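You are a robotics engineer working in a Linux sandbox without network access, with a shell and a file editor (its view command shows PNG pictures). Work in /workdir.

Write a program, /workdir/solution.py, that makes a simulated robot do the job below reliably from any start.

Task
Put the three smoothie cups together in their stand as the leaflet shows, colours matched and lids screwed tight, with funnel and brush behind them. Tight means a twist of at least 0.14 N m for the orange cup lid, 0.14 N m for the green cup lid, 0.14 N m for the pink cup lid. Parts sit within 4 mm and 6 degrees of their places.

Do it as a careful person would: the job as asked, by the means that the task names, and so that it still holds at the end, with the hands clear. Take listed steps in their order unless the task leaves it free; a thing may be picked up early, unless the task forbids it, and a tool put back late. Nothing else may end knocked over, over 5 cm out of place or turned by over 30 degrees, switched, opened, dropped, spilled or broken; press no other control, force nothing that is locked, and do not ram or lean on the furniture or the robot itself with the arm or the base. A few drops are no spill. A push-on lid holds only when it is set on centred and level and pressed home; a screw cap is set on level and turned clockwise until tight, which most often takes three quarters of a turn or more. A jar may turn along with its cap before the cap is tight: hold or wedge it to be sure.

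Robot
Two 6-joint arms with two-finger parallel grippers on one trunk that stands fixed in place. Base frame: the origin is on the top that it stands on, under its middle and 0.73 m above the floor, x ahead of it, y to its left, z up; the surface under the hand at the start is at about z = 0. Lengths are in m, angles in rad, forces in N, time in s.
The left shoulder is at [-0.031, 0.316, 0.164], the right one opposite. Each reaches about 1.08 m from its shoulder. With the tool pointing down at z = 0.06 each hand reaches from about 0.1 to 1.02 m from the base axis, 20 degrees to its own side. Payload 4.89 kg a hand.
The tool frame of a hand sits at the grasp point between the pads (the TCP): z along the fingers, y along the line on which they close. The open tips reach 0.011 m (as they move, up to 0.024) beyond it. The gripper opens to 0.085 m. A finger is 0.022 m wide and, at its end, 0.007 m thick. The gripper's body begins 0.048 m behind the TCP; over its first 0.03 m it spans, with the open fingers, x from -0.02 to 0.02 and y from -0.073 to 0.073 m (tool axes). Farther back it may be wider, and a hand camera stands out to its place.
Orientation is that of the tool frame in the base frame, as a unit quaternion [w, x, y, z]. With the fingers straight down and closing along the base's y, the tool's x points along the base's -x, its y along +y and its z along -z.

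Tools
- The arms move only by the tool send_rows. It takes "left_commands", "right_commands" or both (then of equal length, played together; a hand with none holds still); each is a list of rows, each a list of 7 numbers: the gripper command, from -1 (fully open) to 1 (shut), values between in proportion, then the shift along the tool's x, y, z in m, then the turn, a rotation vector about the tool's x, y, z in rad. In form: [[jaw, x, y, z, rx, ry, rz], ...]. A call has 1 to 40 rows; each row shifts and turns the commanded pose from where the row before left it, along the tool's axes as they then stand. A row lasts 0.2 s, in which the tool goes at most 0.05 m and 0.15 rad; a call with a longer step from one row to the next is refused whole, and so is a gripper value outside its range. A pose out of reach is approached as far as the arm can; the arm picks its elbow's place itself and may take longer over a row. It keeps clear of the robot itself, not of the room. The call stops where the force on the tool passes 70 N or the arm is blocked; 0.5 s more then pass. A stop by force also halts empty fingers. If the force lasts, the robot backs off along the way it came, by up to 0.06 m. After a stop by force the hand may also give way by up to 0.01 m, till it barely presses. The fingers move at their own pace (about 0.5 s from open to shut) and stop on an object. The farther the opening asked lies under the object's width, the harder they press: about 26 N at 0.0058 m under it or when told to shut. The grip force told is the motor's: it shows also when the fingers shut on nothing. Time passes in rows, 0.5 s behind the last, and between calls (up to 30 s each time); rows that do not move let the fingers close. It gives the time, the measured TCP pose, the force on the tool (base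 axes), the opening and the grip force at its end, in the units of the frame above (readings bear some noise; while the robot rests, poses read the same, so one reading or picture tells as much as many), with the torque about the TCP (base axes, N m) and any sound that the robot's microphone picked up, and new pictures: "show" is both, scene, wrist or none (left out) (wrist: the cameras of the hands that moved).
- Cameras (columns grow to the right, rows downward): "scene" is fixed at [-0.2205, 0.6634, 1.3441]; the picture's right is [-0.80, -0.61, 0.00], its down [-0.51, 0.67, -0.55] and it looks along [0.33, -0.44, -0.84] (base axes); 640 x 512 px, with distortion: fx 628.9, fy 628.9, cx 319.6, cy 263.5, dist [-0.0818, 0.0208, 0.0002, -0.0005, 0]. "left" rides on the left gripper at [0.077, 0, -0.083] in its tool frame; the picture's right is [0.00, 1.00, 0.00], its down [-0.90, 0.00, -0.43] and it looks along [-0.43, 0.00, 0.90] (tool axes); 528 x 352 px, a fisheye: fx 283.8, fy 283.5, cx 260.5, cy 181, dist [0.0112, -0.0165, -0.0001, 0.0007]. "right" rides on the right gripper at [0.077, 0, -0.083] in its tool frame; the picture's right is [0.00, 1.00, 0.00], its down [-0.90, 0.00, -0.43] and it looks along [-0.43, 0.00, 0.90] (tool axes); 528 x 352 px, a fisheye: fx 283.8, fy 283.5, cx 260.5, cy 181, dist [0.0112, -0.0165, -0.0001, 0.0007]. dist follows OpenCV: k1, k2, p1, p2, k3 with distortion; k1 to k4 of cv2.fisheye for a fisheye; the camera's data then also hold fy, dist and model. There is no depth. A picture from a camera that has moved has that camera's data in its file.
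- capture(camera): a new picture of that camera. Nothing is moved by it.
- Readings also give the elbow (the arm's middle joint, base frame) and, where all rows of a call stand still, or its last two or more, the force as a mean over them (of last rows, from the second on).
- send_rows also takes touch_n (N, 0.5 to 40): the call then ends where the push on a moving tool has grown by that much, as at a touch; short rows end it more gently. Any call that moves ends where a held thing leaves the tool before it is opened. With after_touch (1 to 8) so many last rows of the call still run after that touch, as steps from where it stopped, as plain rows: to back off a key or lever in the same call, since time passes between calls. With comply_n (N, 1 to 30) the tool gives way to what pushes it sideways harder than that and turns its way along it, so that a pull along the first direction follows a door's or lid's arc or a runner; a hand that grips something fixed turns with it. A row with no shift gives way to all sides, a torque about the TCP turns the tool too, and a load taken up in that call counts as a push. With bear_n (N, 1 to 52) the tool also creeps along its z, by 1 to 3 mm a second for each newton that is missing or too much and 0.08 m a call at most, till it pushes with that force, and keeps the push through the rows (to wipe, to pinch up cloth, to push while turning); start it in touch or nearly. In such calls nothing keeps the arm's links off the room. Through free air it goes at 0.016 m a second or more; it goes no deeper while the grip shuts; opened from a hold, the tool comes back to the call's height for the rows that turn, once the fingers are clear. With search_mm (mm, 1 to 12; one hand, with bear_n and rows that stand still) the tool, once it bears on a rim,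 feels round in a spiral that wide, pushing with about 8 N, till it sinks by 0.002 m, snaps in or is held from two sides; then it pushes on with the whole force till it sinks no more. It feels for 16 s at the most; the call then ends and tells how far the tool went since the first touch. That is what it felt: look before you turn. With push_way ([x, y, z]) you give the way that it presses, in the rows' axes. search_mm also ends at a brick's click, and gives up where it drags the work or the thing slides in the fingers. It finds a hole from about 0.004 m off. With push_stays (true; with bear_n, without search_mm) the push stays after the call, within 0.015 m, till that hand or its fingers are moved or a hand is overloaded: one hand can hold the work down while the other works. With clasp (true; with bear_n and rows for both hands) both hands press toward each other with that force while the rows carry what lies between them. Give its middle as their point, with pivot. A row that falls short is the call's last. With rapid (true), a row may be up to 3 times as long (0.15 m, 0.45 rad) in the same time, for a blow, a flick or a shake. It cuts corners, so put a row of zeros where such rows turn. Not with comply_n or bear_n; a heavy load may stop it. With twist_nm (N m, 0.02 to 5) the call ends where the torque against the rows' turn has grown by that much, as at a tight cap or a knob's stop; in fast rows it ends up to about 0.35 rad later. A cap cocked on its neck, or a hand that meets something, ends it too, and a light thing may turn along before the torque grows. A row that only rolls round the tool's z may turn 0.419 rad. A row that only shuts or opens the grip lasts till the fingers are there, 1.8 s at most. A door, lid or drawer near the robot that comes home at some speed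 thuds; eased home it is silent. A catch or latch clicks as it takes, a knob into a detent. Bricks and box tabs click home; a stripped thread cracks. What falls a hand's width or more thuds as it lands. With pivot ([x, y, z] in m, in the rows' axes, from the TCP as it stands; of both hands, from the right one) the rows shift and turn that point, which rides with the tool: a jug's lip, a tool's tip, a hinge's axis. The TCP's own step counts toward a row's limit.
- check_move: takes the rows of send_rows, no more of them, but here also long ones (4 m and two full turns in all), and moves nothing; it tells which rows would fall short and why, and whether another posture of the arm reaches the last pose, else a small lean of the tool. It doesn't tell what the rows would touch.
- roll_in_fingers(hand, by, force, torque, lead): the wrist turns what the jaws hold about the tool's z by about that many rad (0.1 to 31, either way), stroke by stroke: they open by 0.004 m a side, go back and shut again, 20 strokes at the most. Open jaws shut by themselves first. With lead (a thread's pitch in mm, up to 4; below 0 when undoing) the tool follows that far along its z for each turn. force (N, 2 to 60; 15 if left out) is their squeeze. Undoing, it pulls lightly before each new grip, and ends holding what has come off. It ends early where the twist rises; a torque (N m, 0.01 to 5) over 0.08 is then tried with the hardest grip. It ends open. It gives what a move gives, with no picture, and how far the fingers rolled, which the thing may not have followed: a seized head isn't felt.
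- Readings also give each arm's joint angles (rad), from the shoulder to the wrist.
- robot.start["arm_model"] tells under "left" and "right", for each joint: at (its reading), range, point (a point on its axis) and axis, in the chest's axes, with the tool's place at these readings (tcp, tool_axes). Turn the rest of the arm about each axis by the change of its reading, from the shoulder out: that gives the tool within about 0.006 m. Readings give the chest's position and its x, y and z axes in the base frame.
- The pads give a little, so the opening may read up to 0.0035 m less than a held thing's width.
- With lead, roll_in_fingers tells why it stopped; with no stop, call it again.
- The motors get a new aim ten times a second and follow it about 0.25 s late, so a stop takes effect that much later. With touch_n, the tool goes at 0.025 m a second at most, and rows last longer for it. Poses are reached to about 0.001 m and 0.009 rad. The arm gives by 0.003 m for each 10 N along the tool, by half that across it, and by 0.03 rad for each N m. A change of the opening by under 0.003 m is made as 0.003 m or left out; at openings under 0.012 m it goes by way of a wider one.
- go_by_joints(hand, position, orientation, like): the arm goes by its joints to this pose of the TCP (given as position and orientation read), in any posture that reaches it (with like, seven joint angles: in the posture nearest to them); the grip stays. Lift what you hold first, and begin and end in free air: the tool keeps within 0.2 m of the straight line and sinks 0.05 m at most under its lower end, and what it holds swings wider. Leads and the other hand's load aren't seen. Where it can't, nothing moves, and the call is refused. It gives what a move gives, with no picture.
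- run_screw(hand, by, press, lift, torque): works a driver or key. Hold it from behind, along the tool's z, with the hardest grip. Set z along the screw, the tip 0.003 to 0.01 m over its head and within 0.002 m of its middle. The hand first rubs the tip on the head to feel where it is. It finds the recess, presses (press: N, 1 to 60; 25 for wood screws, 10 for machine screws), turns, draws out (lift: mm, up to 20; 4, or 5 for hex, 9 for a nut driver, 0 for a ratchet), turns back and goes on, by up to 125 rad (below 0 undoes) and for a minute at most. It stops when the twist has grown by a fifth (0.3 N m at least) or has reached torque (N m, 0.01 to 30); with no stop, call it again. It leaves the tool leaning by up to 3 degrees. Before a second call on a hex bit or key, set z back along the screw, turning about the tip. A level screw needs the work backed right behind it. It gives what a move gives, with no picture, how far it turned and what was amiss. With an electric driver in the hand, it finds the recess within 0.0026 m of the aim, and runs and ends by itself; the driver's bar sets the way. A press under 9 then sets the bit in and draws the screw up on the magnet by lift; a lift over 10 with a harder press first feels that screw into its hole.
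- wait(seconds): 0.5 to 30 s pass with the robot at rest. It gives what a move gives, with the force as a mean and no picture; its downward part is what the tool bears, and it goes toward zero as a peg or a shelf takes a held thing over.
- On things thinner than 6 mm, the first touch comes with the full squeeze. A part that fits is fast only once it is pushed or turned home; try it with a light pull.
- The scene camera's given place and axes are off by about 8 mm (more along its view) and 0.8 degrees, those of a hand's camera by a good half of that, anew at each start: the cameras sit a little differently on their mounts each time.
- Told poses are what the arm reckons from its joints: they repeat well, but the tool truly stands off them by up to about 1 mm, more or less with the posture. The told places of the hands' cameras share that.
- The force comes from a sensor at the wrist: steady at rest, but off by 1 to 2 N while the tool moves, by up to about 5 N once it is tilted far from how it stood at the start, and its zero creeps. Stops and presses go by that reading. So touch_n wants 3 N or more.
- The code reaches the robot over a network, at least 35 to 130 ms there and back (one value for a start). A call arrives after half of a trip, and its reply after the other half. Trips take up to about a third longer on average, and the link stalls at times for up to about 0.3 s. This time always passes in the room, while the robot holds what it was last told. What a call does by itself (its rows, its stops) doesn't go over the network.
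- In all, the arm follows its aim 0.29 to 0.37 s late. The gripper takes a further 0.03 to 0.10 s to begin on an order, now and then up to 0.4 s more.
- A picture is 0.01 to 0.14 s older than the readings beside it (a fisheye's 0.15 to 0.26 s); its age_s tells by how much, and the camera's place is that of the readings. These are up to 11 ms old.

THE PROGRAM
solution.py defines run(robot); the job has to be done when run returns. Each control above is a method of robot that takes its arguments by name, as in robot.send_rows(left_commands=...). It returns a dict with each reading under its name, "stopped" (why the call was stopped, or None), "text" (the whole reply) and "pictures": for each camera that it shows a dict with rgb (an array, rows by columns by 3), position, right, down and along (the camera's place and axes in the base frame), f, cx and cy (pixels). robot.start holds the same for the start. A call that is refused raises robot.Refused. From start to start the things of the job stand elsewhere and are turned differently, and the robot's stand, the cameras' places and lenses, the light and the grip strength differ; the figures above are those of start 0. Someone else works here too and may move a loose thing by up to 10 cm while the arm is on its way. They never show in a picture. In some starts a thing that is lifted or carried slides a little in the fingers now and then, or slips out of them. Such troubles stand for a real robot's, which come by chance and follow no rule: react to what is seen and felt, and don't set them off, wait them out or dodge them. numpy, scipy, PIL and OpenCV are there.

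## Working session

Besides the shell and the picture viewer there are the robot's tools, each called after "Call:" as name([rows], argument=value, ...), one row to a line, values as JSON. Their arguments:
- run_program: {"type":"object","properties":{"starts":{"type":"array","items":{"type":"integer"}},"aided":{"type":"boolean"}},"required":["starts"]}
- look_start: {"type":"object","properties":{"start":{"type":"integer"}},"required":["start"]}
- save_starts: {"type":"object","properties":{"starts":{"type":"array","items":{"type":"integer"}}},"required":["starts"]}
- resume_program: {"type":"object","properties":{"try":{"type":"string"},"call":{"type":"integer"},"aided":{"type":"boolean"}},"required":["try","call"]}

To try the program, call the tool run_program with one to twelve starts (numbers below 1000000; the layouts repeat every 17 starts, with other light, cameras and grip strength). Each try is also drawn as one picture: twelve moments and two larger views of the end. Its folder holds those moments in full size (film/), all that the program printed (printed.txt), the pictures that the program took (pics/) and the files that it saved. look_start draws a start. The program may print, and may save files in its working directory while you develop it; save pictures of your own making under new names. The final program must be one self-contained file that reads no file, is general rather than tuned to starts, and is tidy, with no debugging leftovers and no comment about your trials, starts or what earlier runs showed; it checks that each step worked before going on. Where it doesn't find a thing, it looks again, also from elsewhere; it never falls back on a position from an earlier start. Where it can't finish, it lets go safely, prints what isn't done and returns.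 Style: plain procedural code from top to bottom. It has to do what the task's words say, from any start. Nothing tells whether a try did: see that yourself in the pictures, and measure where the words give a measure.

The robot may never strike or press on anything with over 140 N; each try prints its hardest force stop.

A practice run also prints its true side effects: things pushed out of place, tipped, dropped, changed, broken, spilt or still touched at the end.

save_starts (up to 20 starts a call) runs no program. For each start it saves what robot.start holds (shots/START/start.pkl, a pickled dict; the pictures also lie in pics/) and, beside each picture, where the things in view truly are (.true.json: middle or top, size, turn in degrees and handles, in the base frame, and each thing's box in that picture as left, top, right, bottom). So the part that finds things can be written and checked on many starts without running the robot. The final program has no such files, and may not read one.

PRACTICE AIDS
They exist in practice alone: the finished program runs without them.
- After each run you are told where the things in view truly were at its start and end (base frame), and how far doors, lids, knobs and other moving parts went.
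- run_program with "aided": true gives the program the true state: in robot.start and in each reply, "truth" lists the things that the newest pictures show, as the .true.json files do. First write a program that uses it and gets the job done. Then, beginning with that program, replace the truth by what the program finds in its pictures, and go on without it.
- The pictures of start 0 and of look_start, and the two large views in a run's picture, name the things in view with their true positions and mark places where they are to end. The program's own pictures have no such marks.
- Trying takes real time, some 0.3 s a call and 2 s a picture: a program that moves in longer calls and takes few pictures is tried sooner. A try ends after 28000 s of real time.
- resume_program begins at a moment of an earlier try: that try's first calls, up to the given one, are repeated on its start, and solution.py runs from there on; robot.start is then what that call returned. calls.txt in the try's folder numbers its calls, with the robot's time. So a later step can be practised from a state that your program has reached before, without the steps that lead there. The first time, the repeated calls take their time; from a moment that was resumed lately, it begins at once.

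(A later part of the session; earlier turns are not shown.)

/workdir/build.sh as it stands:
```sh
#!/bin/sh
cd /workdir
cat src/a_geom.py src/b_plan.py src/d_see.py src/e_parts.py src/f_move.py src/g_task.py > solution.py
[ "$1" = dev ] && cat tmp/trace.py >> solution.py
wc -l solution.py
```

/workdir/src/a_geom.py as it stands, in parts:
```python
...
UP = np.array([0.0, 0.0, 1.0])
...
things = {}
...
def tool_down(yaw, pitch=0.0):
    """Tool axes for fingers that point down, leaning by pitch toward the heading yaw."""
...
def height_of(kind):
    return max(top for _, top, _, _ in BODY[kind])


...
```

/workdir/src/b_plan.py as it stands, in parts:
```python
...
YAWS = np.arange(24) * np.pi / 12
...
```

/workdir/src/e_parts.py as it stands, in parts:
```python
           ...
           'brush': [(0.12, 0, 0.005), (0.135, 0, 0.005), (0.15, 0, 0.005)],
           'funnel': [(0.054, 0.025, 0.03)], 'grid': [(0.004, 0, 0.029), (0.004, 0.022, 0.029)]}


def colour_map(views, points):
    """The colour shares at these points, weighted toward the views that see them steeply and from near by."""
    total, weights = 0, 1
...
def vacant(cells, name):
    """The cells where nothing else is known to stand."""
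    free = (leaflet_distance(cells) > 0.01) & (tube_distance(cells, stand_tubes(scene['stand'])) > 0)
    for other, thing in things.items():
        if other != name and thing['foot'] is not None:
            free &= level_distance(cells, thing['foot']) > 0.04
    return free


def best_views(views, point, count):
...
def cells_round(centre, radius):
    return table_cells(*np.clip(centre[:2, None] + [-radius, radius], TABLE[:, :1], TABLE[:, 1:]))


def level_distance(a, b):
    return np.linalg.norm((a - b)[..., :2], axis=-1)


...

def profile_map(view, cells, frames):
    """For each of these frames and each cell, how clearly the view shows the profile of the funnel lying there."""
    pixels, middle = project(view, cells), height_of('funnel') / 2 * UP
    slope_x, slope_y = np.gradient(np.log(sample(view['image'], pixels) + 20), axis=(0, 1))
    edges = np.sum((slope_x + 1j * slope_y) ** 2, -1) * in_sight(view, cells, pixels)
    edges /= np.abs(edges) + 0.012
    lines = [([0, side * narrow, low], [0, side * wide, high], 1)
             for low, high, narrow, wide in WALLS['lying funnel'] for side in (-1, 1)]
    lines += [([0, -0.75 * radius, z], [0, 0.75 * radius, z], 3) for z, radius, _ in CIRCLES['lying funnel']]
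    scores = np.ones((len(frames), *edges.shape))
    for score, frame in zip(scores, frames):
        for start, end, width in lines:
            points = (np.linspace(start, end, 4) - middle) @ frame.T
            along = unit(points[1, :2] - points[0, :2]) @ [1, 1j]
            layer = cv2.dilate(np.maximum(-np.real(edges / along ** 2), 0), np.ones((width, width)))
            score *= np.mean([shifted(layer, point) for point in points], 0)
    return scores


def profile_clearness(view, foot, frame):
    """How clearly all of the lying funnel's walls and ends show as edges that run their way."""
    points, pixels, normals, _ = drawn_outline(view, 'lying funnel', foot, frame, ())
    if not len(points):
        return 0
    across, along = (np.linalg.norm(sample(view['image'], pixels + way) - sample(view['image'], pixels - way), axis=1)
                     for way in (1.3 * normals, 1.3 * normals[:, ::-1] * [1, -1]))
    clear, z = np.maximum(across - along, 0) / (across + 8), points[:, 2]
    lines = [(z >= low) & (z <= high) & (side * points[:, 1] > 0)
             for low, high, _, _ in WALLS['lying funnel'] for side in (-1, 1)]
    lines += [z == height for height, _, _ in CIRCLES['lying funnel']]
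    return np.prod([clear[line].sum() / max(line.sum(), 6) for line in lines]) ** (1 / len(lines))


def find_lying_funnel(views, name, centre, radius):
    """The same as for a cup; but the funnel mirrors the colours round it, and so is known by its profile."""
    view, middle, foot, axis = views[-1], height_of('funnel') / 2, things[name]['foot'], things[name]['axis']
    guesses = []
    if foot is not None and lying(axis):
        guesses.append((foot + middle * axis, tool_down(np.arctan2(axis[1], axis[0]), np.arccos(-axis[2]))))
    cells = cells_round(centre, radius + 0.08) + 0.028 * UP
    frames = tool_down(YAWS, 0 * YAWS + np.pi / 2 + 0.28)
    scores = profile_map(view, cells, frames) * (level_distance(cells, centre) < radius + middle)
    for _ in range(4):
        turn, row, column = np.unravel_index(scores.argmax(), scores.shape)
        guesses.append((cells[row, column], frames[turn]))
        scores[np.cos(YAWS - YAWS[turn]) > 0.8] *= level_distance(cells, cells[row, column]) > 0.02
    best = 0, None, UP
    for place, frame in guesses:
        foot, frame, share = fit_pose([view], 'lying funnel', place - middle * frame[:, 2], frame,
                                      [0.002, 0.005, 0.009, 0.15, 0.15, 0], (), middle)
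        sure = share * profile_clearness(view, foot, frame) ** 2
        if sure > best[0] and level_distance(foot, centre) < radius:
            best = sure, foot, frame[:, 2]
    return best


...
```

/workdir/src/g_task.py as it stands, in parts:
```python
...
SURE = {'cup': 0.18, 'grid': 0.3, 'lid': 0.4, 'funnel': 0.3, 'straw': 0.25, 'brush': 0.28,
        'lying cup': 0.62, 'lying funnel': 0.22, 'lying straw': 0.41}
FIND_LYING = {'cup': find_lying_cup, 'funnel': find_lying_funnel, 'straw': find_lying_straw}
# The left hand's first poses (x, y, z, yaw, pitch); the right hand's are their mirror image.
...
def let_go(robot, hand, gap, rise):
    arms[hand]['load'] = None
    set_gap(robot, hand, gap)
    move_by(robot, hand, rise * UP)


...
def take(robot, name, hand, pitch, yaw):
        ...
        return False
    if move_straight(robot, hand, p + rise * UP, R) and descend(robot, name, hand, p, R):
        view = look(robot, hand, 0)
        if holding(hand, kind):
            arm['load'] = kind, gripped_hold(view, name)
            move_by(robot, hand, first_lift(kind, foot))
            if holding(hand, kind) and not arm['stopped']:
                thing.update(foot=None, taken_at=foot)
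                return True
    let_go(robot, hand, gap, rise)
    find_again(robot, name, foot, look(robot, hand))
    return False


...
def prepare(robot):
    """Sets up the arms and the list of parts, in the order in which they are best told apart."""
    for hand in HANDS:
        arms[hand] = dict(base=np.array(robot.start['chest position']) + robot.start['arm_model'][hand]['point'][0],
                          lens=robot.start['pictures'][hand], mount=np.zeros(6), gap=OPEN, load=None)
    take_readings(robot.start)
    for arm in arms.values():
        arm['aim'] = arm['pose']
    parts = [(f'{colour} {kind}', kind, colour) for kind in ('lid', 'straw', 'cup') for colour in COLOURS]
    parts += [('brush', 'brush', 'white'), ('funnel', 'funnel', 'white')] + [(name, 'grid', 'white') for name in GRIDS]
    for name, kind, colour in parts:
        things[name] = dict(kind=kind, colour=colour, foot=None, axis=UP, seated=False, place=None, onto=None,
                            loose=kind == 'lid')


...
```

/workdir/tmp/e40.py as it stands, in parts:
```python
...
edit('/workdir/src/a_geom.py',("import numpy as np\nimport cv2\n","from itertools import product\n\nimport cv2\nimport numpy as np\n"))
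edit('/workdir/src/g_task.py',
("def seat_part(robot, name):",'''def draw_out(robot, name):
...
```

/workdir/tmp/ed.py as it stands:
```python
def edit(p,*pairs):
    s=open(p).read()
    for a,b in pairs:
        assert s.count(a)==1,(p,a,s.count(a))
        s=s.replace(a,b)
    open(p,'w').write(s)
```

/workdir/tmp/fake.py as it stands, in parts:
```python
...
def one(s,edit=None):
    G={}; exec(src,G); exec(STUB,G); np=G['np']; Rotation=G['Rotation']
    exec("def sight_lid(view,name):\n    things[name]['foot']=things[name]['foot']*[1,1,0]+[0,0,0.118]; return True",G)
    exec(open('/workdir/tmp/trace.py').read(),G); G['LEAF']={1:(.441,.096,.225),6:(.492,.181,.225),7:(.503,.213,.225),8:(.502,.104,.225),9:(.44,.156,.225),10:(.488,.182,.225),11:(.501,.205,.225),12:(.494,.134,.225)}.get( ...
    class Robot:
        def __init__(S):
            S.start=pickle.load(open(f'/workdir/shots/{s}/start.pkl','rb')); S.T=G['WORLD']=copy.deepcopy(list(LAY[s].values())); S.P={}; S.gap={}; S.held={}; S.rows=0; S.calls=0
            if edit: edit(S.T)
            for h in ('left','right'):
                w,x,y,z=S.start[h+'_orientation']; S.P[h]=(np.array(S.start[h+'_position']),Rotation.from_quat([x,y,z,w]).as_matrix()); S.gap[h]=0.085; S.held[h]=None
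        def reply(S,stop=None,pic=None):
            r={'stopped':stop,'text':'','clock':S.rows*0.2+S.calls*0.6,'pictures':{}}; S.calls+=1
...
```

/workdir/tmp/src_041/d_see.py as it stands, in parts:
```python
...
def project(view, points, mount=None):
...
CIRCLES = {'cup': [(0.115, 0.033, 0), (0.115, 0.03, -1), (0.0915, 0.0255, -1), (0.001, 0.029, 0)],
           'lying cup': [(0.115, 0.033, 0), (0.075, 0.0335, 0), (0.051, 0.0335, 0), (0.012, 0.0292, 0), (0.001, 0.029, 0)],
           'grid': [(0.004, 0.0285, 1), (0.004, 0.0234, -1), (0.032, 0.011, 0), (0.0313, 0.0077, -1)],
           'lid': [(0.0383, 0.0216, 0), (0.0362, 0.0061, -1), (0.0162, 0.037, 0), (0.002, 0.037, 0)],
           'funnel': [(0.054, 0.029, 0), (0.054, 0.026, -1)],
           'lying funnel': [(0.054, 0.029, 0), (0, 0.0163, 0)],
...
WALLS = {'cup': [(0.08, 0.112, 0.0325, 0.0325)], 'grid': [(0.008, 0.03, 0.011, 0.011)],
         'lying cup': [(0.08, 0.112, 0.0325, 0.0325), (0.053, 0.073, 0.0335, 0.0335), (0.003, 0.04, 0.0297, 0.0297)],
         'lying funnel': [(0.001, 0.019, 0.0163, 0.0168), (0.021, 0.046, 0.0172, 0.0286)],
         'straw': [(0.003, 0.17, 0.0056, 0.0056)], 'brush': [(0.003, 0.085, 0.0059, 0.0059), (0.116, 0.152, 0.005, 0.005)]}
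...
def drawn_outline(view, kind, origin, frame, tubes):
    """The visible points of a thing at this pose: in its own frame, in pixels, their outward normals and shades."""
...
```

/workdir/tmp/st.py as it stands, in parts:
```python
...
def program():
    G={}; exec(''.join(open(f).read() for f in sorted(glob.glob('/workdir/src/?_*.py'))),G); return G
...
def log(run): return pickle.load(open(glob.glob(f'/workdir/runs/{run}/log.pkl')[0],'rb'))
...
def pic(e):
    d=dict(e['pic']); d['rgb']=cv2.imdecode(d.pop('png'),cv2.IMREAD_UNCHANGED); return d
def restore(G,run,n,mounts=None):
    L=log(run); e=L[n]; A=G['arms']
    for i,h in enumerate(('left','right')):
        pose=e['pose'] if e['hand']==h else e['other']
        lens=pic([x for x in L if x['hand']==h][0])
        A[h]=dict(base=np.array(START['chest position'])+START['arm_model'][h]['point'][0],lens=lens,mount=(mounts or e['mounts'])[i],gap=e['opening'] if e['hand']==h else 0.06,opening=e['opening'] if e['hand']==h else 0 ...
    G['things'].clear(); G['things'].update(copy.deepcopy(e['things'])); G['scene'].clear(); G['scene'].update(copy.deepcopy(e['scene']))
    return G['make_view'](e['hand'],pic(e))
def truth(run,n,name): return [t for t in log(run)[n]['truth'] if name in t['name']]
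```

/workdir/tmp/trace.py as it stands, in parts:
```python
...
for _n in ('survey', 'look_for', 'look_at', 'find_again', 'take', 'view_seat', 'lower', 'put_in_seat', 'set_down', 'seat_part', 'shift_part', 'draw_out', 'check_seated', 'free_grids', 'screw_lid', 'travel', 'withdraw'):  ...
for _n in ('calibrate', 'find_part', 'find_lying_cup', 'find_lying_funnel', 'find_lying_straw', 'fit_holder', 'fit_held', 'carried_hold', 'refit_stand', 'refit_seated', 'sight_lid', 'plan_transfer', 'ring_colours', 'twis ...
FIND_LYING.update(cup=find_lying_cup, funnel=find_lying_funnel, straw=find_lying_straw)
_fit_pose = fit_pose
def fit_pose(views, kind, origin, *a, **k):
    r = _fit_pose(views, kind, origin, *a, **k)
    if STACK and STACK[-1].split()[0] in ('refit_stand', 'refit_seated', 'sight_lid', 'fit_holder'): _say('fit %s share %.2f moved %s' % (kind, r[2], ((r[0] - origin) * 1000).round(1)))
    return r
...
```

Call:
resume_program(try="041_start1006", call=115, aided=true)

```text
start 1006: the program ran to its end; ended at 322 s after 60 calls; force stops 0; side effects: none; picture: runs/044_start1006/film.png
truly, at the start (base frame, m): smoothie cup stand middle [0.28, 0.0, 0.026], turned -90.0 degrees; orange smoothie cup middle [0.405, 0.315, 0.063], turned -90.0 degrees; mixing grid middle [0.317, 0.401, 0.021], turned -169.0 degrees; orange smoothie straw middle [0.204, -0.241, 0.091], turned -82.0 degrees; green smoothie cup middle [0.405, 0.215, 0.063], turned -90.0 degrees; mixing grid middle [0.094, 0.25, 0.016], turned 46.0 degrees; green smoothie straw middle [0.222, -0.38, 0.091], turned -82.0 degrees; pink smoothie cup middle [0.405, 0.415, 0.063], turned -90.0 degrees; mixing grid middle [0.305, 0.295, 0.021], turned -90.0 degrees; pink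 smoothie straw middle [0.213, -0.31, 0.091], turned -82.0 degrees; filling funnel middle [0.263, 0.198, 0.032], turned 2.0 degrees; straw brush middle [0.231, -0.449, 0.082], turned -82.0 degrees; orange cup lid middle [0.335, -0.435, 0.024], turned -82.0 degrees; green cup lid middle [0.308, -0.227, 0.024], turned -82.0 degrees; pink cup lid middle [0.371, -0.324, 0.024], turned -82.0 degrees; smoothie cup leaflet middle [0.609, 0.033, 0.133], turned -88.0 degrees
truly, at the end (base frame, m): smoothie cup stand middle [0.28, 0.0, 0.026], turned -90.0 degrees; orange smoothie cup middle [0.405, 0.315, 0.063], turned -90.0 degrees; mixing grid middle [0.317, 0.401, 0.021], turned -169.0 degrees; orange smoothie straw middle [0.204, -0.241, 0.091], turned -82.0 degrees; green smoothie cup middle [0.264, 0.001, 0.073], turned -130.0 degrees; mixing grid middle [0.094, 0.25, 0.016], turned 46.0 degrees; green smoothie straw middle [0.222, -0.38, 0.091], turned -82.0 degrees; pink smoothie cup middle [0.263, -0.09, 0.073], turned -150.0 degrees; mixing grid middle [0.305, 0.295, 0.021], turned -90.0 degrees; pink smoothie straw middle [0.213, -0.31, 0.091], turned -82.0 degrees; filling funnel middle [0.333, 0.046, 0.042], turned -14.0 degrees; straw brush middle [0.333, -0.045, 0.092], turned -68.0 degrees; orange cup lid middle [0.335, -0.435, 0.024], turned -82.0 degrees; green cup lid middle [0.308, -0.227, 0.024], turned -82.0 degrees; pink cup lid middle [0.371, -0.324, 0.024], turned -82.0 degrees; juicing machine parts tray middle [0.568, 0.318, 0.745], turned 90.0 degrees
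True
left
t 322 calls 60 views 13 again:green cup:True | shift_part@seat_part green cup | slid:cup:[4, 0, -4] | slid:cup:[1, 0, 15]
```

```bash
cd /workdir && export OMP_NUM_THREADS=1 && ./build.sh && grep -v "travel\|refit_stand\|fit_held\|fit stand" runs/044_start1006/trace.txt | sed 's/stopped in row \([0-9]*\).*/STOP\1/' | cut -c1-170 | sed -n 14,58p; cat > tmp/t_top.py <<'E'
import sys,time,collections; sys.path.insert(0,'/workdir/tmp')
import st, numpy as np
np.set_printoptions(precision=3,suppress=True,linewidth=200)
G=st.program(); UP=G['UP']; rng=np.random.default_rng(int(sys.argv[1])); C=collections.Counter()
def can(name): return any(G['transfer_options'](name,s,0.012,G['obstacles']([name])) for s in G['free_spots'](name))
for run in sys.argv[2:]:
    L=st.log(run); first=[e for e in L if all(t['foot'] is not None for t in e['things'].values())][0]
    for name in ('funnel','pink cup','green cup','orange cup'):
        n=[i for i,e in enumerate(L) if 'take '+name in e['tag']][0]; done=0
        for k in range(200):
            if done==4: break
            st.restore(G,run,n); T=G['things']
            for key,t in T.items(): t['home']=first['things'][key]['foot']
            th=T[name]; kind=th['kind']; a=rng.uniform(0,6.28); tilt=0.28 if kind=='funnel' else 0
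            ax=G['heading'](np.array(a))*np.cos(tilt)+np.sin(tilt)*UP; h=G['height_of'](kind)
            mid=th['foot']*[1,1,0]+[*rng.uniform(-0.14,0.14,2),0.03 if kind=='funnel' else 0.035]
            body=mid+np.linspace(-h/2,h/2,5)[:,None]*ax; r=0.03 if kind=='cup' else 0.022
            cols=[G['tube'](x['base']*[1,1,0],x['base'],0,0.075) for x in G['arms'].values()]
            if G['tube_distance'](body,G['obstacles']([name])+cols).min()<r or G['leaflet_distance'](body).min()<r-0.008: continue
            done+=1; th.update(foot=body[0],axis=ax)
            if can(name): C[kind,'direct']+=1; continue
            res='stuck'
            for i in range(3):
                s=G['way_into_open'](name)
                if not G['foot_grips'](name,s): break
                th['foot']=th['foot']+s
                if can(name): res='drawn%d'%(i+1); break
            C[kind,res]+=1
            if res=='stuck': print(run,name,i,body[0],ax,'tubes %.3f leaflet %.3f'%(G['tube_distance'](body,G['obstacles']([name])).min(),G['leaflet_distance'](body).min()),flush=True)
print(sorted(C.items()))
E
(timeout 560 python3 tmp/t_top.py 1 034_start139 034_start141 034_start143 034_start145 > tmp/f1.txt 2>&1 & timeout 560 python3 tmp/t_top.py 2 034_start140 034_start142 034_start144 034_start148 > tmp/f2.txt 2>&1; wait); cat tmp/f1.txt tmp/f2.txt
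```

```text
1729 solution.py
  draw_out green cup
      #5 t223 l x10  at [0.5248, 0.3548, 0.3539] err [0.5, 0.2, 0.8] F [-0.4, -0.2, 0.5] gap 0.0848  
      #6 t228 r x23  at [0.461, 0.1628, 0.1373] err [-0.2, 0.4, 1.2] F [-0.1, -0.1, 1.1] gap 0.0236  
    #7 t230 r x2  at [0.461, 0.1628, 0.1373] err [-0.2, 0.4, 1.2] F [0.0, 0.3, 1.3] gap 0.0852  
    #8 t234 r x19 touch_n at [0.4618, 0.1626, 0.0483] err [0.6, 0.2, 2.2] F [-0.3, 0.0, 0.3] gap 0.0852  
    #9 t236 r x2  at [0.4614, 0.1627, 0.0485] err [0.2, 0.3, 2.4] F [-0.2, -0.3, 1.2] gap 0.0576  
    #10 t237 r x4 touch_n at [0.4494, 0.1665, 0.06] err [-0.2, 1.0, 1.9] F [0.5, -0.1, -0.7] gap 0.0576  
    #11 t240 r x10 touch_n at [0.4036, 0.1787, 0.0597] err [0.3, 0.8, 1.6] F [0.5, -0.4, -0.5] gap 0.0576  
    #12 t241 r x4 touch_n at [0.4037, 0.1786, 0.0503] err [0.4, 0.7, 8.2] F [-0.1, 0.0, 0.8] gap 0.0576 STOP4
    #13 t243 r x2  at [0.4037, 0.1786, 0.0502] err [0.0, 0.0, -0.1] F [-0.1, -0.5, 1.0] gap 0.0848  
    #14 t244 r x4  at [0.4034, 0.1784, 0.1404] err [-0.3, -0.2, 0.1] F [-0.5, -0.9, 0.5] gap 0.0848  
    #15 t245 r x2  at [0.4035, 0.1785, 0.1404] err [-0.2, -0.1, 0.1] F [-0.5, -0.5, 0.1] gap 0.0848  
    VIEW 2
    find_again green cup [0.4117 0.1948 0.0322] view2
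      look_for (green cup) [0.4117 0.1948 0.0322] (view2) 0.130
        find_part (view2) green cup [0.4117 0.1948 0.0322] 0.130 -> (0.062,[0.4165 0.1012 0.0000])  0.4s
        find_lying_cup (view2) green cup [0.4117 0.1948 0.0322] 0.130 -> (0.492,[0.3998 0.1878 0.0366],[0.2110 -0.9775 0.0000])  1.5s
        look_at [0.3998 0.1878 0.0366] 0.320
            #17 t253 r x24  at [0.5252, -0.3547, 0.3523] err [0.9, 0.1, -0.8] F [-0.4, -0.7, 0.7] gap 0.0848  
            #18 t255 l x9  at [0.384, 0.1972, 0.25] err [0.2, 0.1, -0.4] F [-0.5, 0.9, -0.5] gap 0.0848  
          #19 t256 l x2  at [0.3841, 0.1972, 0.2501] err [0.3, 0.1, -0.3] F [-0.7, 1.1, -0.7] gap 0.0848  
          VIEW 3
        look_at  -> (view3)  0.1s
        find_part (view3) green cup [0.3998 0.1878 0.0366] 0.220 -> (0.105,[0.4008 0.1319 0.0000])  0.5s
        find_lying_cup (view3) green cup [0.3998 0.1878 0.0366] 0.220 -> (0.811,[0.4034 0.1859 0.0299],[0.1999 -0.9798 -0.0000])  1.2s
      look_for  -> True  3.8s
    find_again  -> True  3.8s
  draw_out  -> True  4.1s
  shift_part green cup ([0.4046 0.2149 0.0050],[0.4048 0.4147 0.0050],[0.2628 0.1978 0.0050])
    plan_transfer green cup [0.4046 0.2149 0.0050] 0.012 () -> ((left,0.750,4.712,0.262),M)  0.3s
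    take green cup left 0.750 4.712
        #21 t262 l x15  at [0.4261, 0.076, 0.1245] err [-0.7, 0.1, 0.2] F [-1.1, 1.2, -4.4] gap 0.0848  
      #22 t264 l x2  at [0.426, 0.076, 0.125] err [-0.8, 0.1, 0.7] F [-1.3, 1.4, -4.5] gap 0.0848  
      VIEW 4
      find_part (view4) green cup [0.4034 0.1859 0.0299] 0.012 -> (0.026,[0.3994 0.2015 0.0050])  0.2s
      find_lying_cup (view4) green cup [0.4034 0.1859 0.0299] 0.012 -> (0.563,[0.3998 0.1881 0.0344],[0.2191 -0.9757 -0.0000])  1.5s
      find_part (view4) orange cup [0.4054 0.3145 0.0050] 0.012 -> (0,None)  0.0s
      #24 t266 l x1  at [0.426, 0.0788, 0.1292] err [0.6, 0.1, 0.4] F [-1.1, 1.8, -4.9] gap 0.0848  
      #25 t271 l x19 touch_n at [0.4247, 0.0787, 0.0384] err [-0.7, 0.0, -0.4] F [-0.5, 1.8, -4.6] gap 0.0848  
      #26 t272 l x2  at [0.4247, 0.0785, 0.0386] err [-0.7, -0.2, -0.2] F [-1.0, 1.8, -4.1] gap 0.0656  
      VIEW 5
      #28 t273 l x2  at [0.4246, 0.0786, 0.0675] err [-0.1, 0.1, -1.1] F [-1.2, 1.4, -6.1] gap 0.0656  
    take  -> True  1.8s
    set_down green cup left [0.4046 0.2149 0.0050] 0.262
        #29 t280 l x30  at [0.3997, 0.2135, 0.1499] err [-0.8, -0.3, 0.5] F [-0.3, -1.4, -2.0] gap 0.0656  
034_start141 funnel 0 [0.268 0.292 0.023] [-0.844  0.459  0.276] tubes 0.051 leaflet 0.163
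034_start141 funnel 1 [0.202 0.26  0.023] [-0.635  0.722  0.276] tubes 0.034 leaflet 0.222
034_start143 funnel 0 [0.177 0.553 0.023] [-0.869 -0.411  0.276] tubes 0.024 leaflet 0.299
034_start145 funnel 0 [0.165 0.418 0.023] [-0.103  0.956  0.276] tubes 0.067 leaflet 0.255
034_start145 funnel 0 [0.142 0.327 0.023] [0.316 0.908 0.276] tubes 0.092 leaflet 0.267
[(('cup', 'direct'), 44), (('cup', 'drawn1'), 3), (('cup', 'drawn2'), 1), (('funnel', 'direct'), 10), (('funnel', 'drawn1'), 1), (('funnel', 'stuck'), 5)]
034_start140 funnel 0 [0.153 0.348 0.023] [0.366 0.889 0.276] tubes 0.051 leaflet 0.297
034_start140 funnel 0 [0.359 0.403 0.023] [-0.876  0.396  0.276] tubes 0.034 leaflet 0.125
034_start140 funnel 1 [0.22  0.375 0.023] [-0.746  0.606  0.276] tubes 0.028 leaflet 0.248
034_start140 funnel 0 [0.187 0.349 0.023] [-0.335 -0.901  0.276] tubes 0.023 leaflet 0.278
034_start142 funnel 0 [0.141 0.325 0.023] [-0.951 -0.14   0.276] tubes 0.123 leaflet 0.322
034_start142 green cup 2 [0.465 0.462 0.035] [1.   0.02 0.  ] tubes 0.047 leaflet 0.051
034_start148 green cup 2 [0.447 0.442 0.035] [ 0.977 -0.214  0.   ] tubes 0.062 leaflet 0.054
[(('cup', 'direct'), 42), (('cup', 'drawn1'), 4), (('cup', 'stuck'), 2), (('funnel', 'direct'), 11), (('funnel', 'stuck'), 5)]
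```

```bash
cd /workdir && export OMP_NUM_THREADS=1 && python3 - <<'E'
import glob,re,collections,os
C=collections.Counter(); n=0
for f in sorted(glob.glob('runs/*/trace.txt')):
    run=f.split('/')[1]; L=open(f).read().split('\n')
    if not L[0].startswith('survey'): continue
    n+=1; cur=None
    for i,l in enumerate(L):
        if l.startswith('seat_part ') and '->' not in l: cur=l[10:]
        if 'stopped in row' in l and not re.search(r'touch_n|twist_nm',l):
            C[cur.split()[-1] if cur else None]+=1
            nxt=[x.strip()[:60] for x in L[i:i+200] if x.strip().startswith(('find_lying','seat_part  ->'))]
            if cur and cur.split()[-1] in('brush','straw'): print(run,cur,l.strip()[:60],l[-70:],nxt[-1:] )
print(n,C)
E
python3 - <<'E'
import cv2,glob,numpy as np
f=sorted(glob.glob('/workdir/runs/041_start1003/pics/*t.png')); print(len(f),[x[-13:] for x in f[26:40]])
im=[cv2.imread(x) for x in f[29:33]]
cv2.imwrite('/workdir/tmp/a.png',np.vstack([np.hstack(im[:2]),np.hstack(im[2:])]))
E
```

```text
025_start44 orange straw #393 t668 r x3  at [0.2193, -0.1238, 0.2329] err [-0.7, -0.2 ht hand): the held thing left the tool; the commanded pose is now the  ['seat_part  -> right  2.3s']
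027_start123 orange straw #404 t693 r x3  at [0.2171, -0.0122, 0.233] err [-0.4, -0.1, ht hand): the held thing left the tool; the commanded pose is now the  ['seat_part  -> right  2.3s']
90 Counter({None: 9, 'cup': 8, 'funnel': 5, 'lid': 4, 'grid': 3, 'straw': 2})
53 ['119_right.png', '130_right.png', '144_right.png', '147_right.png', '152_right.png', '156_right.png', '159_right.png', '164_right.png', '168_right.png', '/173_left.png', '/177_left.png', '/181_left.png', '/185_left.png', '/189_left.png']
```

View /workdir/tmp/a.png

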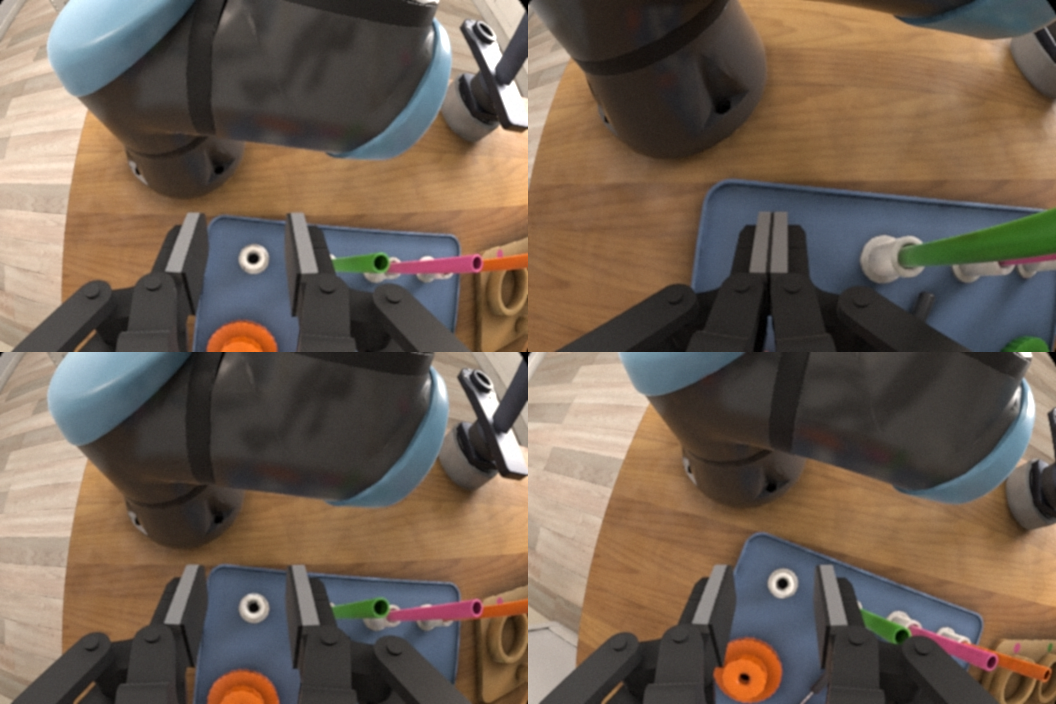

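```bash
cd /workdir && export OMP_NUM_THREADS=1 && grep "find_part.*brush" runs/042_start1003/trace.txt | cut -c1-150 | sed -n 1,12p; grep -h "find_part.*brush.* 0.012 ->" runs/0[23]*/trace.txt | sed 's/.*-> (\([0-9.]*\),.*/\1/' | sort -n | awk '{a[NR]=$1} END{print NR,a[1],a[2],a[3],a[int(NR/2)],a[NR]}'; grep -h "find_part.*brush.* 1 ->" runs/0[23]*/trace.txt | sed 's/.*-> (\([0-9.]*\),.*/\1/' | sort -n | awk '{a[NR]=$1} END{print NR,a[1],a[2],a[3],a[5],a[10],a[int(NR/2)],a[NR]}'; awk '$4=="capture"{n++; if(n>=24&&n<=31) print}' runs/041_start1003/calls.txt | tr '\n' ';'; python3 -c "
import sys; sys.path.insert(0,'tmp')
import st
print([(i,e['tag'][-25:]) for i,e in enumerate(st.log('042_start1003'))][23:29])"; grep -n "VIEW 2[5-8]" -B1 runs/042_start1003/trace.txt | cut -c1-100
```

```text
    find_part (view0,view1,view2,view3,view4,view5,view6) brush [0.2841 0.0997 0.0000] 1 -> (0.314,[0.2053 -0.3388 0.0050])  1.5s
    find_part (view17) brush [0.2029 -0.3397 0.0050] 0.012 -> (0.482,[0.1954 -0.3350 0.0050])  0.1s
      find_part (view26) brush [0.2177 -0.3410 0.2194] 0.130 -> (0.254,[0.1998 -0.3362 0.0050])  0.1s
      find_part (view27) brush [0.1998 -0.3362 0.0050] 0.220 -> (0.241,[0.2011 -0.3299 0.0000])  0.4s
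      find_part (view28) brush [0.2600 -0.4200 0.0200] 0.220 -> (0.183,[0.2254 -0.3677 0.0050])  0.3s
      find_part (view29) brush [0.2254 -0.3677 0.0050] 0.220 -> (0.274,[0.2129 -0.3498 0.0050])  0.3s
      find_part (view30) brush [0.2600 -0.2600 0.0200] 0.220 -> (0.311,[0.2012 -0.3185 0.0000])  0.2s
    find_part (view31) brush [0.2012 -0.3185 0.0050] 0.012 -> (0.351,[0.1959 -0.3223 0.0000])  0.1s
    find_part (view32) brush [0.1959 -0.3223 0.0050] 0.012 -> (0.313,[0.2019 -0.3233 0.0050])  0.1s
        find_part (view34) brush [0.2019 -0.3233 0.0050] 0.130 -> (0.339,[0.2058 -0.3230 0.0050])  0.1s
    find_part (view35) brush [0.2058 -0.3230 0.0050] 0.012 -> (0.337,[0.1943 -0.3235 0.0050])  0.1s
    find_part (view36) brush [0.1943 -0.3235 0.0050] 0.012 -> (0.342,[0.2046 -0.3275 0.0000])  0.1s
73 0.261 0.285 0.311 0.578 0.865
72 0.193 0.193 0.243 0.287 0.346 0.444 0.584
94 206.1 s capture;97 209.2 s capture;106 238.8 s capture;118 268.1 s capture;121 271.3 s capture;125 279.7 s capture;129 283.9 s capture;132 287.1 s capture;[(23, 'eat brush/view_seat brush'), (24, 't brush/put_in_seat brush'), (25, 'part brush/set_down brush'), (26, 'seat_part brush'), (27, 'in brush/look_for/look_at'), (28, 'in brush/look_for/look_at')]
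282-    #105 t232 r x2  at [0.2113, -0.3397, 0.1559] err [-0.0, -0.2, -0.2] F [-0.9, -1.3, -0.2] gap
283:    VIEW 25
--
299-  #116 t263 r x2  at [0.2178, -0.341, 0.2194] err [-0.6, 0.0, -0.3] F [-0.9, -1.5, -0.8] gap 0.0
300:  VIEW 26
--
308-        #119 t266 r x2  at [0.2346, -0.3366, 0.2169] err [-0.2, -0.4, 0.1] F [-0.6, -0.5, -0.6] 
309:        VIEW 27
--
316-        #122 t269 r x2  at [0.2948, -0.421, 0.2322] err [-0.2, -1.0, 0.4] F [-0.4, -0.5, -0.7] g
317:        VIEW 28
```

```bash
cd /workdir && export OMP_NUM_THREADS=1 && cat > tmp/e41.py <<'E'
import sys; sys.path.insert(0,'/workdir/tmp')
from ed import edit
edit('/workdir/src/e_parts.py',
('''def profile_map(view, cells, frames):
    """For each of these frames and each cell, how clearly the view shows the profile of the funnel lying there."""
    pixels, middle = project(view, cells), height_of('funnel') / 2 * UP
''','''def profile_map(view, shape, cells, frames):
    """For each of these frames and each cell, how clearly the view shows the profile of this shape lying there."""
    pixels, middle = project(view, cells), height_of(shape) / 2 * UP
'''),
("             for low, high, narrow, wide in WALLS['lying funnel'] for side in (-1, 1)]","             for low, high, narrow, wide in WALLS[shape] for side in (-1, 1)]"),
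("for z, radius, _ in CIRCLES['lying funnel']]","for z, radius, _ in CIRCLES[shape]]"),
('''def profile_clearness(view, foot, frame):
    """How clearly all of the lying funnel's walls and ends show as edges that run their way."""
    points, pixels, normals, _ = drawn_outline(view, 'lying funnel', foot, frame, ())
''','''def profile_clearness(view, shape, foot, frame):
    """How clearly all of a lying shape's walls and ends show as edges that run their way."""
    points, pixels, normals, _ = drawn_outline(view, shape, foot, frame, ())
'''),
("""(side * points[:, 1] > 0)
             for low, high, _, _ in WALLS['lying funnel'] for side in (-1, 1)]""","""(side * points[:, 1] > 0) for low, high, _, _ in WALLS[shape] for side in (-1, 1)]"""),
("for height, _, _ in CIRCLES['lying funnel']]","for height, _, _ in CIRCLES[shape]]"),
('''def find_lying_funnel(views, name, centre, radius):
    """The same as for a cup; but the funnel mirrors the colours round it, and so is known by its profile."""
    view, middle, foot, axis = views[-1], height_of('funnel') / 2, things[name]['foot'], things[name]['axis']
''','''def find_by_profile(views, name, centre, radius):
    """The same for the funnel or the brush. They have no telling colour, and so are known by their profiles."""
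    shape, height, slope, yaws, reach = PROFILES[name]
    view, middle, foot, axis = views[-1], height_of(shape) / 2, things[name]['foot'], things[name]['axis']
'''),
('''    cells = cells_round(centre, radius + 0.08) + 0.028 * UP
    frames = tool_down(YAWS, 0 * YAWS + np.pi / 2 + 0.28)
    scores = profile_map(view, cells, frames) *''','''    cells = cells_round(centre, radius + 0.026 + 2 * middle) + height * UP
    frames = tool_down(yaws, 0 * yaws + np.pi / 2 + slope)
    scores = profile_map(view, shape, cells, frames) *'''),
("scores[np.cos(YAWS - YAWS[turn]) > 0.8]","scores[np.cos(yaws - yaws[turn]) > 0.8]"),
('''        foot, frame, share = fit_pose([view], 'lying funnel', place - middle * frame[:, 2], frame,
                                      [0.002, 0.005, 0.009, 0.15, 0.15, 0], (), middle)
        sure = share * profile_clearness(view, foot, frame) ** 2
''','''        foot, frame, share = fit_pose([view], shape, place - middle * frame[:, 2], frame, reach, (), middle)
        sure = share * profile_clearness(view, shape, foot, frame) ** 2
'''),
('''(0.004, 0.022, 0.029)]}
''','''(0.004, 0.022, 0.029)]}
# How a toppled part lies: its shape, its middle's height, its slope, the headings to try and the reach of the fit.
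PROFILES = {'funnel': ('lying funnel', 0.028, 0.28, YAWS, [0.002, 0.005, 0.009, 0.15, 0.15, 0]),
            'brush': ('brush', 0.011, 0, np.arange(120) * np.pi / 60, [0, 0.003, 0.008, 0.04, 0, 0])}
'''),
('''            free &= level_distance(cells, thing['foot']) > 0.04
''','''            free &= level_distance(cells, thing['foot']) > 0.04
    for place in things[name]['missed']:
        free &= level_distance(cells, place) > 0.03
'''),
('''"""The cells where nothing else is known to stand."""''','''"""The cells where nothing else is known to stand, and where the hand hasn't felt for this part in vain."""'''))
edit('/workdir/src/g_task.py',
("'lying straw': 0.41}","'lying straw': 0.41, 'lying brush': 0.22}"),
("'funnel': find_lying_funnel, 'straw': find_lying_straw}","'straw': find_lying_straw, 'funnel': find_by_profile, 'brush': find_by_profile}"),
("""                return True
    let_go(robot, hand, gap, rise)
""","""                return True
        elif kind == 'brush' and arm['opening'] < 0.005:  # From above, its empty holder looks much like it.
            thing['missed'].append(foot)
    let_go(robot, hand, gap, rise)
"""),
("                            loose=kind == 'lid')","                            missed=[], loose=kind == 'lid')"))
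edit('/workdir/tmp/trace.py',("'find_lying_funnel', 'find_lying_straw'","'find_by_profile', 'find_lying_straw'"),("funnel=find_lying_funnel,","funnel=find_by_profile, brush=find_by_profile,"))
edit('/workdir/tmp/fake.py',("def find_lying_funnel(","def find_by_profile("))
edit('/workdir/tmp/st.py',("    return G['make_view']","    for t in G['things'].values(): t.setdefault('missed',[])\n    return G['make_view']"))
E
cp -r src tmp/src_044; python3 tmp/e41.py && python3 tmp/resume.py 042_start1003 26 "look(robot,'left');;v=look(robot,'right');;scene['floor']=0.13;;[look_at(robot,np.array([x,y,0]),0.32,['right'],yaw=a) for x,y,a in ((0.26,-0.26,None),(0.4,-0.26,None),(0.3,-0.27,1.5),(0.3,-0.27,-1.5),(0.3,-0.1,0))];;scene['floor']=0;;print(find_again(robot,'brush',np.array([0.2177,-0.341,0.2]),v),things['brush']['foot'],things['brush']['axis']);;print(seat_part(robot,'brush'))"
```

```text
1735 solution.py
```

Call:
resume_program(try="041_start1003", call=118, aided=true)

```text
start 1003: the program ran to its end; ended at 744 s after 225 calls; force stops 0; side effects: none; picture: runs/045_start1003/film.png
truly, at the start (base frame, m): smoothie cup stand middle [0.284, 0.099, 0.026], turned -87.0 degrees; orange smoothie cup middle [0.411, 0.416, 0.063], turned -90.0 degrees; mixing grid middle [0.31, 0.526, 0.021], turned -90.0 degrees; orange smoothie straw middle [0.225, -0.131, 0.091], turned -96.0 degrees; green smoothie cup middle [0.411, 0.316, 0.063], turned -90.0 degrees; mixing grid middle [0.146, 0.299, 0.016], turned 156.0 degrees; green smoothie straw middle [0.211, -0.27, 0.091], turned -96.0 degrees; pink smoothie cup middle [0.41, 0.516, 0.063], turned -90.0 degrees; mixing grid middle [0.324, 0.411, 0.021], turned 60.0 degrees; pink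 smoothie straw middle [0.218, -0.201, 0.091], turned -96.0 degrees; filling funnel middle [0.256, 0.315, 0.032], turned -90.0 degrees; straw brush middle [0.204, -0.34, 0.082], turned -96.0 degrees; orange cup lid middle [0.308, -0.351, 0.024], turned -96.0 degrees; green cup lid middle [0.33, -0.142, 0.024], turned -96.0 degrees; pink cup lid middle [0.369, -0.251, 0.024], turned -96.0 degrees; smoothie cup parts tray middle [0.336, 0.416, 0.005], turned -90.0 degrees
truly, at the end (base frame, m): smoothie cup stand middle [0.284, 0.099, 0.026], turned -87.0 degrees; orange smoothie cup middle [0.411, 0.416, 0.063], turned -90.0 degrees; mixing grid middle [0.31, 0.526, 0.021], turned -90.0 degrees; orange smoothie straw middle [0.227, -0.126, 0.091], turned -99.0 degrees; green smoothie cup middle [0.411, 0.316, 0.063], turned -90.0 degrees; mixing grid middle [0.146, 0.299, 0.016], turned 156.0 degrees; green smoothie straw middle [0.211, -0.265, 0.091], turned -95.0 degrees; pink smoothie cup middle [0.41, 0.516, 0.063], turned -90.0 degrees; mixing grid middle [0.324, 0.411, 0.021], turned 60.0 degrees; pink smoothie straw middle [0.219, -0.196, 0.091], turned -99.0 degrees; filling funnel middle [0.334, 0.148, 0.042], turned -119.0 degrees; straw brush middle [0.307, -0.267, 0.011], turned -115.0 degrees; orange cup lid middle [0.256, 0.316, 0.024], turned -66.0 degrees; green cup lid middle [0.331, -0.138, 0.024], turned -97.0 degrees; pink cup lid middle [0.369, -0.248, 0.024], turned -97.0 degrees; smoothie cup leaflet middle [0.599, 0.078, 0.133], turned -88.0 degrees
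True [ 0.20277433 -0.33458062  0.005     ] [0. 0. 1.]
None
t 744 calls 225 views 70 again:brush:True | take@seat_part brush | take@shift_part brush | shift_part@seat_part brush | again:orange lid:True | seat_part@
```

```bash
cd /workdir && export OMP_NUM_THREADS=1 && ./build.sh && grep "find_by_profile\|find_part\|^ *take \|plan_transfer" runs/045_start1003/trace.txt | cut -c1-170 | head -24; cat > tmp/t_br.py <<'E'
import sys,time; sys.path.insert(0,'/workdir/tmp')
import st, numpy as np, cv2
np.set_printoptions(precision=3,suppress=True,linewidth=200)
G=st.program(); UP=G['UP']; run='045_start1003'; ims=[]
print(st.truth(run,2,'brush'))
for n in range(1,7):
    v=st.restore(G,run,n); G['things']['brush']['foot']=None
    t0=time.time(); r=G['find_by_profile']([v],'brush',np.array([0.26,-0.3,0]),0.22); print(n,r,r[1] is not None and r[1]+0.077*r[2],round(time.time()-t0,1))
    im=st.pic(st.log(run)[n])['rgb'][:,:,::-1].copy(); c=G['project'](v,np.array([[0.307,-0.267,0.011]]))[0].astype(int)
    im=cv2.copyMakeBorder(im,200,200,200,200,0); c=np.clip(c+200,100,[828,652]); ims.append(cv2.resize(im[c[1]-100:c[1]+100,c[0]-100:c[0]+100],(400,400),interpolation=cv2.INTER_CUBIC))
cv2.imwrite('/workdir/tmp/a.png',np.vstack([np.hstack(ims[:3]),np.hstack(ims[3:])]))
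E
python3 tmp/t_br.py
```

```text
1735 solution.py
    find_part (view1) brush [0.2177 -0.3410 0.2000] 0.130 -> (0.320,[0.1949 -0.3270 0.0000])  0.1s
  plan_transfer brush [0.3401 0.0578 0.0150] 0.036 () -> ((right,-0.600,0.000,0.785),M)  0.4s
  take brush right -0.600 0.000
    find_part (view7) brush [0.2028 -0.3346 0.0050] 0.012 -> (0.252,[0.1987 -0.3355 0.0000])  0.1s
    find_part (view7) orange lid [0.3082 -0.3509 0.0050] 0.012 -> (0.799,[0.3077 -0.3470 0.0050])  0.1s
    find_part (view7) green straw [0.2104 -0.2704 0.0050] 0.012 -> (0.525,[0.2116 -0.2650 0.0050])  0.1s
    find_part (view7) pink straw [0.2172 -0.2002 0.0050] 0.012 -> (0.468,[0.2197 -0.1961 0.0050])  0.1s
        find_part (view9) brush [0.2032 -0.3344 0.0050] 0.130 -> (0.068,[0.1769 -0.3056 0.0050])  0.3s
        find_by_profile (view9) brush [0.2032 -0.3344 0.0050] 0.130 -> (0.046,[0.2061 -0.2539 0.0110],[0.1139 0.9935 -0.0000])  1.8s
        find_part (view10) brush [0.2032 -0.3344 0.0000] 0.220 -> (0.139,[0.0686 -0.5100 0.0050])  0.4s
        find_by_profile (view10) brush [0.2032 -0.3344 0.0000] 0.220 -> (0.197,[0.2366 -0.2334 0.0110],[0.9057 -0.4239 -0.0000])  2.6s
        find_part (view11) brush [0.2366 -0.2334 0.0110] 0.220 -> (0.279,[0.1896 -0.3086 0.0000])  0.3s
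        find_by_profile (view11) brush [0.2366 -0.2334 0.0110] 0.220 -> (0.208,[0.2369 -0.2338 0.0110],[0.9051 -0.4252 -0.0000])  2.5s
        find_part (view12) brush [0.2600 -0.4200 0.0200] 0.220 -> (0.158,[0.2253 -0.3675 0.0050])  0.3s
        find_by_profile (view12) brush [0.2600 -0.4200 0.0200] 0.220 -> (0.048,[0.2016 -0.2487 0.0110],[0.1401 0.9901 -0.0000])  2.6s
        find_part (view13) brush [0.2253 -0.3675 0.0050] 0.220 -> (0.202,[0.2167 -0.3031 0.0050])  0.4s
        find_by_profile (view13) brush [0.2253 -0.3675 0.0050] 0.220 -> (0.132,[0.2371 -0.2332 0.0110],[0.9043 -0.4268 -0.0000])  3.2s
        find_part (view14) brush [0.1200 -0.2600 0.0200] 0.220 -> (0.300,[0.1724 -0.2583 0.0050])  0.4s
  take  -> False  16.0s
  plan_transfer brush [0.3401 0.0578 0.0150] 0.036 () -> ((right,-0.750,2.356,0.785),M)  0.4s
  take brush right -0.750 2.356
    find_part (view15) brush [0.1724 -0.2583 0.0050] 0.012 -> (0.042,[0.1665 -0.2481 0.0050])  0.1s
        find_part (view15) brush [0.1724 -0.2583 0.0050] 0.130 -> (0.251,[0.1864 -0.3044 0.0050])  0.3s
        find_by_profile (view15) brush [0.1724 -0.2583 0.0050] 0.130 -> (0.064,[0.1654 -0.2628 0.0110],[0.9959 -0.0908 -0.0000])  2.1s
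[{'name': 'straw brush', 'centre': [0.307, -0.267, 0.011], 'size': [0.012, 0.012, 0.154], 'yaw': -115.0, 'tilt': 90, 'foot_top_z': [0.004, 0.019]}]
1 (np.float64(0.04111067799900177), array([ 0.214, -0.186,  0.011]), array([ 0.261,  0.965, -0.   ])) [ 0.234 -0.111  0.011] 4.7
2 (np.float64(0.1800561077362441), array([ 0.237, -0.233,  0.011]), array([ 0.903, -0.429, -0.   ])) [ 0.307 -0.266  0.011] 2.5
3 (np.float64(0.0601204336726419), array([ 0.237, -0.234,  0.011]), array([ 0.91 , -0.414, -0.   ])) [ 0.307 -0.266  0.011] 2.5
4 (np.float64(0.07645300871048998), array([ 0.236, -0.233,  0.011]), array([ 0.905, -0.425, -0.   ])) [ 0.306 -0.266  0.011] 2.4
5 (np.float64(0.13205075893201867), array([ 0.237, -0.234,  0.011]), array([ 0.907, -0.422, -0.   ])) [ 0.306 -0.266  0.011] 2.5
6 (np.float64(0.07200732228769278), array([ 0.22 , -0.275,  0.011]), array([ 0.039,  0.999, -0.   ])) [ 0.223 -0.198  0.011] 2.4
```

View /workdir/tmp/a.png

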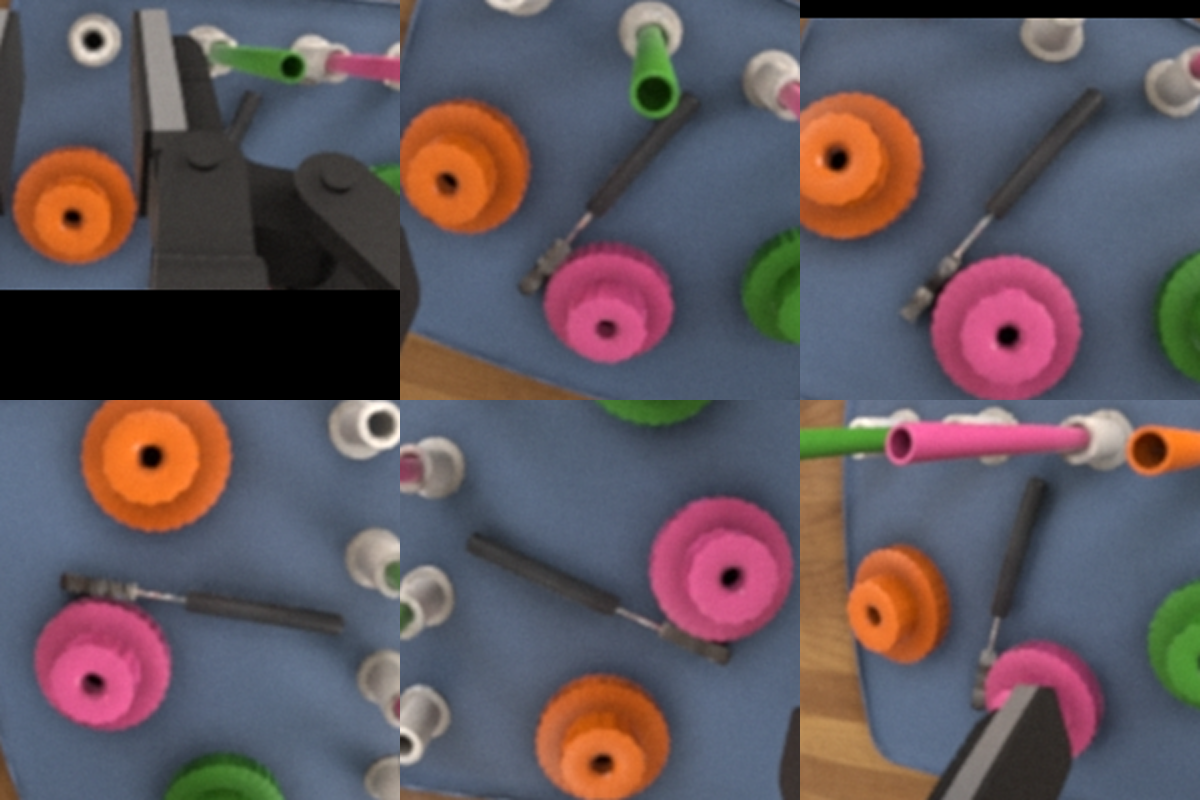

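```bash
cd /workdir && export OMP_NUM_THREADS=1 && cat > tmp/t_br2.py <<'E'
import sys,time; sys.path.insert(0,'/workdir/tmp')
import st, numpy as np, cv2
np.set_printoptions(precision=3,suppress=True,linewidth=200)
G=st.program(); UP=G['UP']; run='045_start1003'
G['BODY']['lying brush']=G['BODY']['brush']; G['PROFILES']['brush']=('lying brush',)+G['PROFILES']['brush'][1:]
H=(0.003,0.087,0.0059,0.0059)
V={'A':([H,(0.094,0.111,0.0014,0.0014)],[(0,0.0058,0),(0.09,0.0058,0)]),
   'B':([(0.003,0.044,0.0059,0.0059),(0.046,0.087,0.0059,0.0059),(0.094,0.111,0.0014,0.0014)],[(0,0.0058,0)])}
k=sys.argv[1]; G['WALLS']['lying brush'],G['CIRCLES']['lying brush']=V[k]
out=[]
for n in (1,2,3,4,5,6,10,11,12,13,14,15):
    v=st.restore(G,run,n); G['things']['brush']['foot']=None
    r=G['find_by_profile']([v],'brush',np.array([0.26,-0.3,0]),0.22)
    out.append('%d:%.2f%s'%(n,r[0],'*' if r[1] is not None and np.linalg.norm((r[1]+0.077*r[2])[:2]-[0.307,-0.267])<0.004 else ''))
print(k,' '.join(out),flush=True)
for run in ('034_start139','034_start142','034_start145'):
    out=[]
    for n in (3,5,7,10,13,15,16,17,19,22):
        v=st.restore(G,run,n); G['things']['brush']['foot']=None; G['scene'].setdefault('leaflet',(0.44,0.1,0.4))
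        c,ax=G['camera_of'](v); p=c-ax[:,2]*c[2]/ax[2,2]
        out.append('%.2f'%G['find_by_profile']([v],'brush',np.clip(p,[0.1,-0.5,0],[0.5,0.6,0]),0.22)[0])
    print('false',' '.join(out),flush=True)
E
(timeout 560 python3 tmp/t_br2.py A > tmp/f1.txt 2>&1 & timeout 560 python3 tmp/t_br2.py B > tmp/f2.txt 2>&1; wait); cat tmp/f1.txt tmp/f2.txt
```

```text
A 1:0.11 2:0.10* 3:0.13 4:0.11 5:0.14 6:0.16 10:0.16 11:0.12* 12:0.06 13:0.17 14:0.11 15:0.08
false 0.18 0.00 0.07 0.07 0.05 0.05 0.04 0.08 0.08 0.07
false 0.08 0.05 0.06 0.00 0.10 0.07 0.08 0.08 0.06 0.10
false 0.16 0.00 0.10 0.06 0.06 0.07 0.05 0.04 0.06 0.08
B 1:0.09 2:0.25* 3:0.32* 4:0.31* 5:0.34* 6:0.22 10:0.31* 11:0.25* 12:0.13 13:0.12 14:0.21 15:0.13
false 0.20 0.14 0.22 0.17 0.06 0.07 0.19 0.09 0.22 0.16
false 0.16 0.20 0.12 0.23 0.15 0.26 0.27 0.19 0.18 0.19
false 0.16 0.12 0.23 0.08 0.09 0.08 0.12 0.17 0.09 0.21
```

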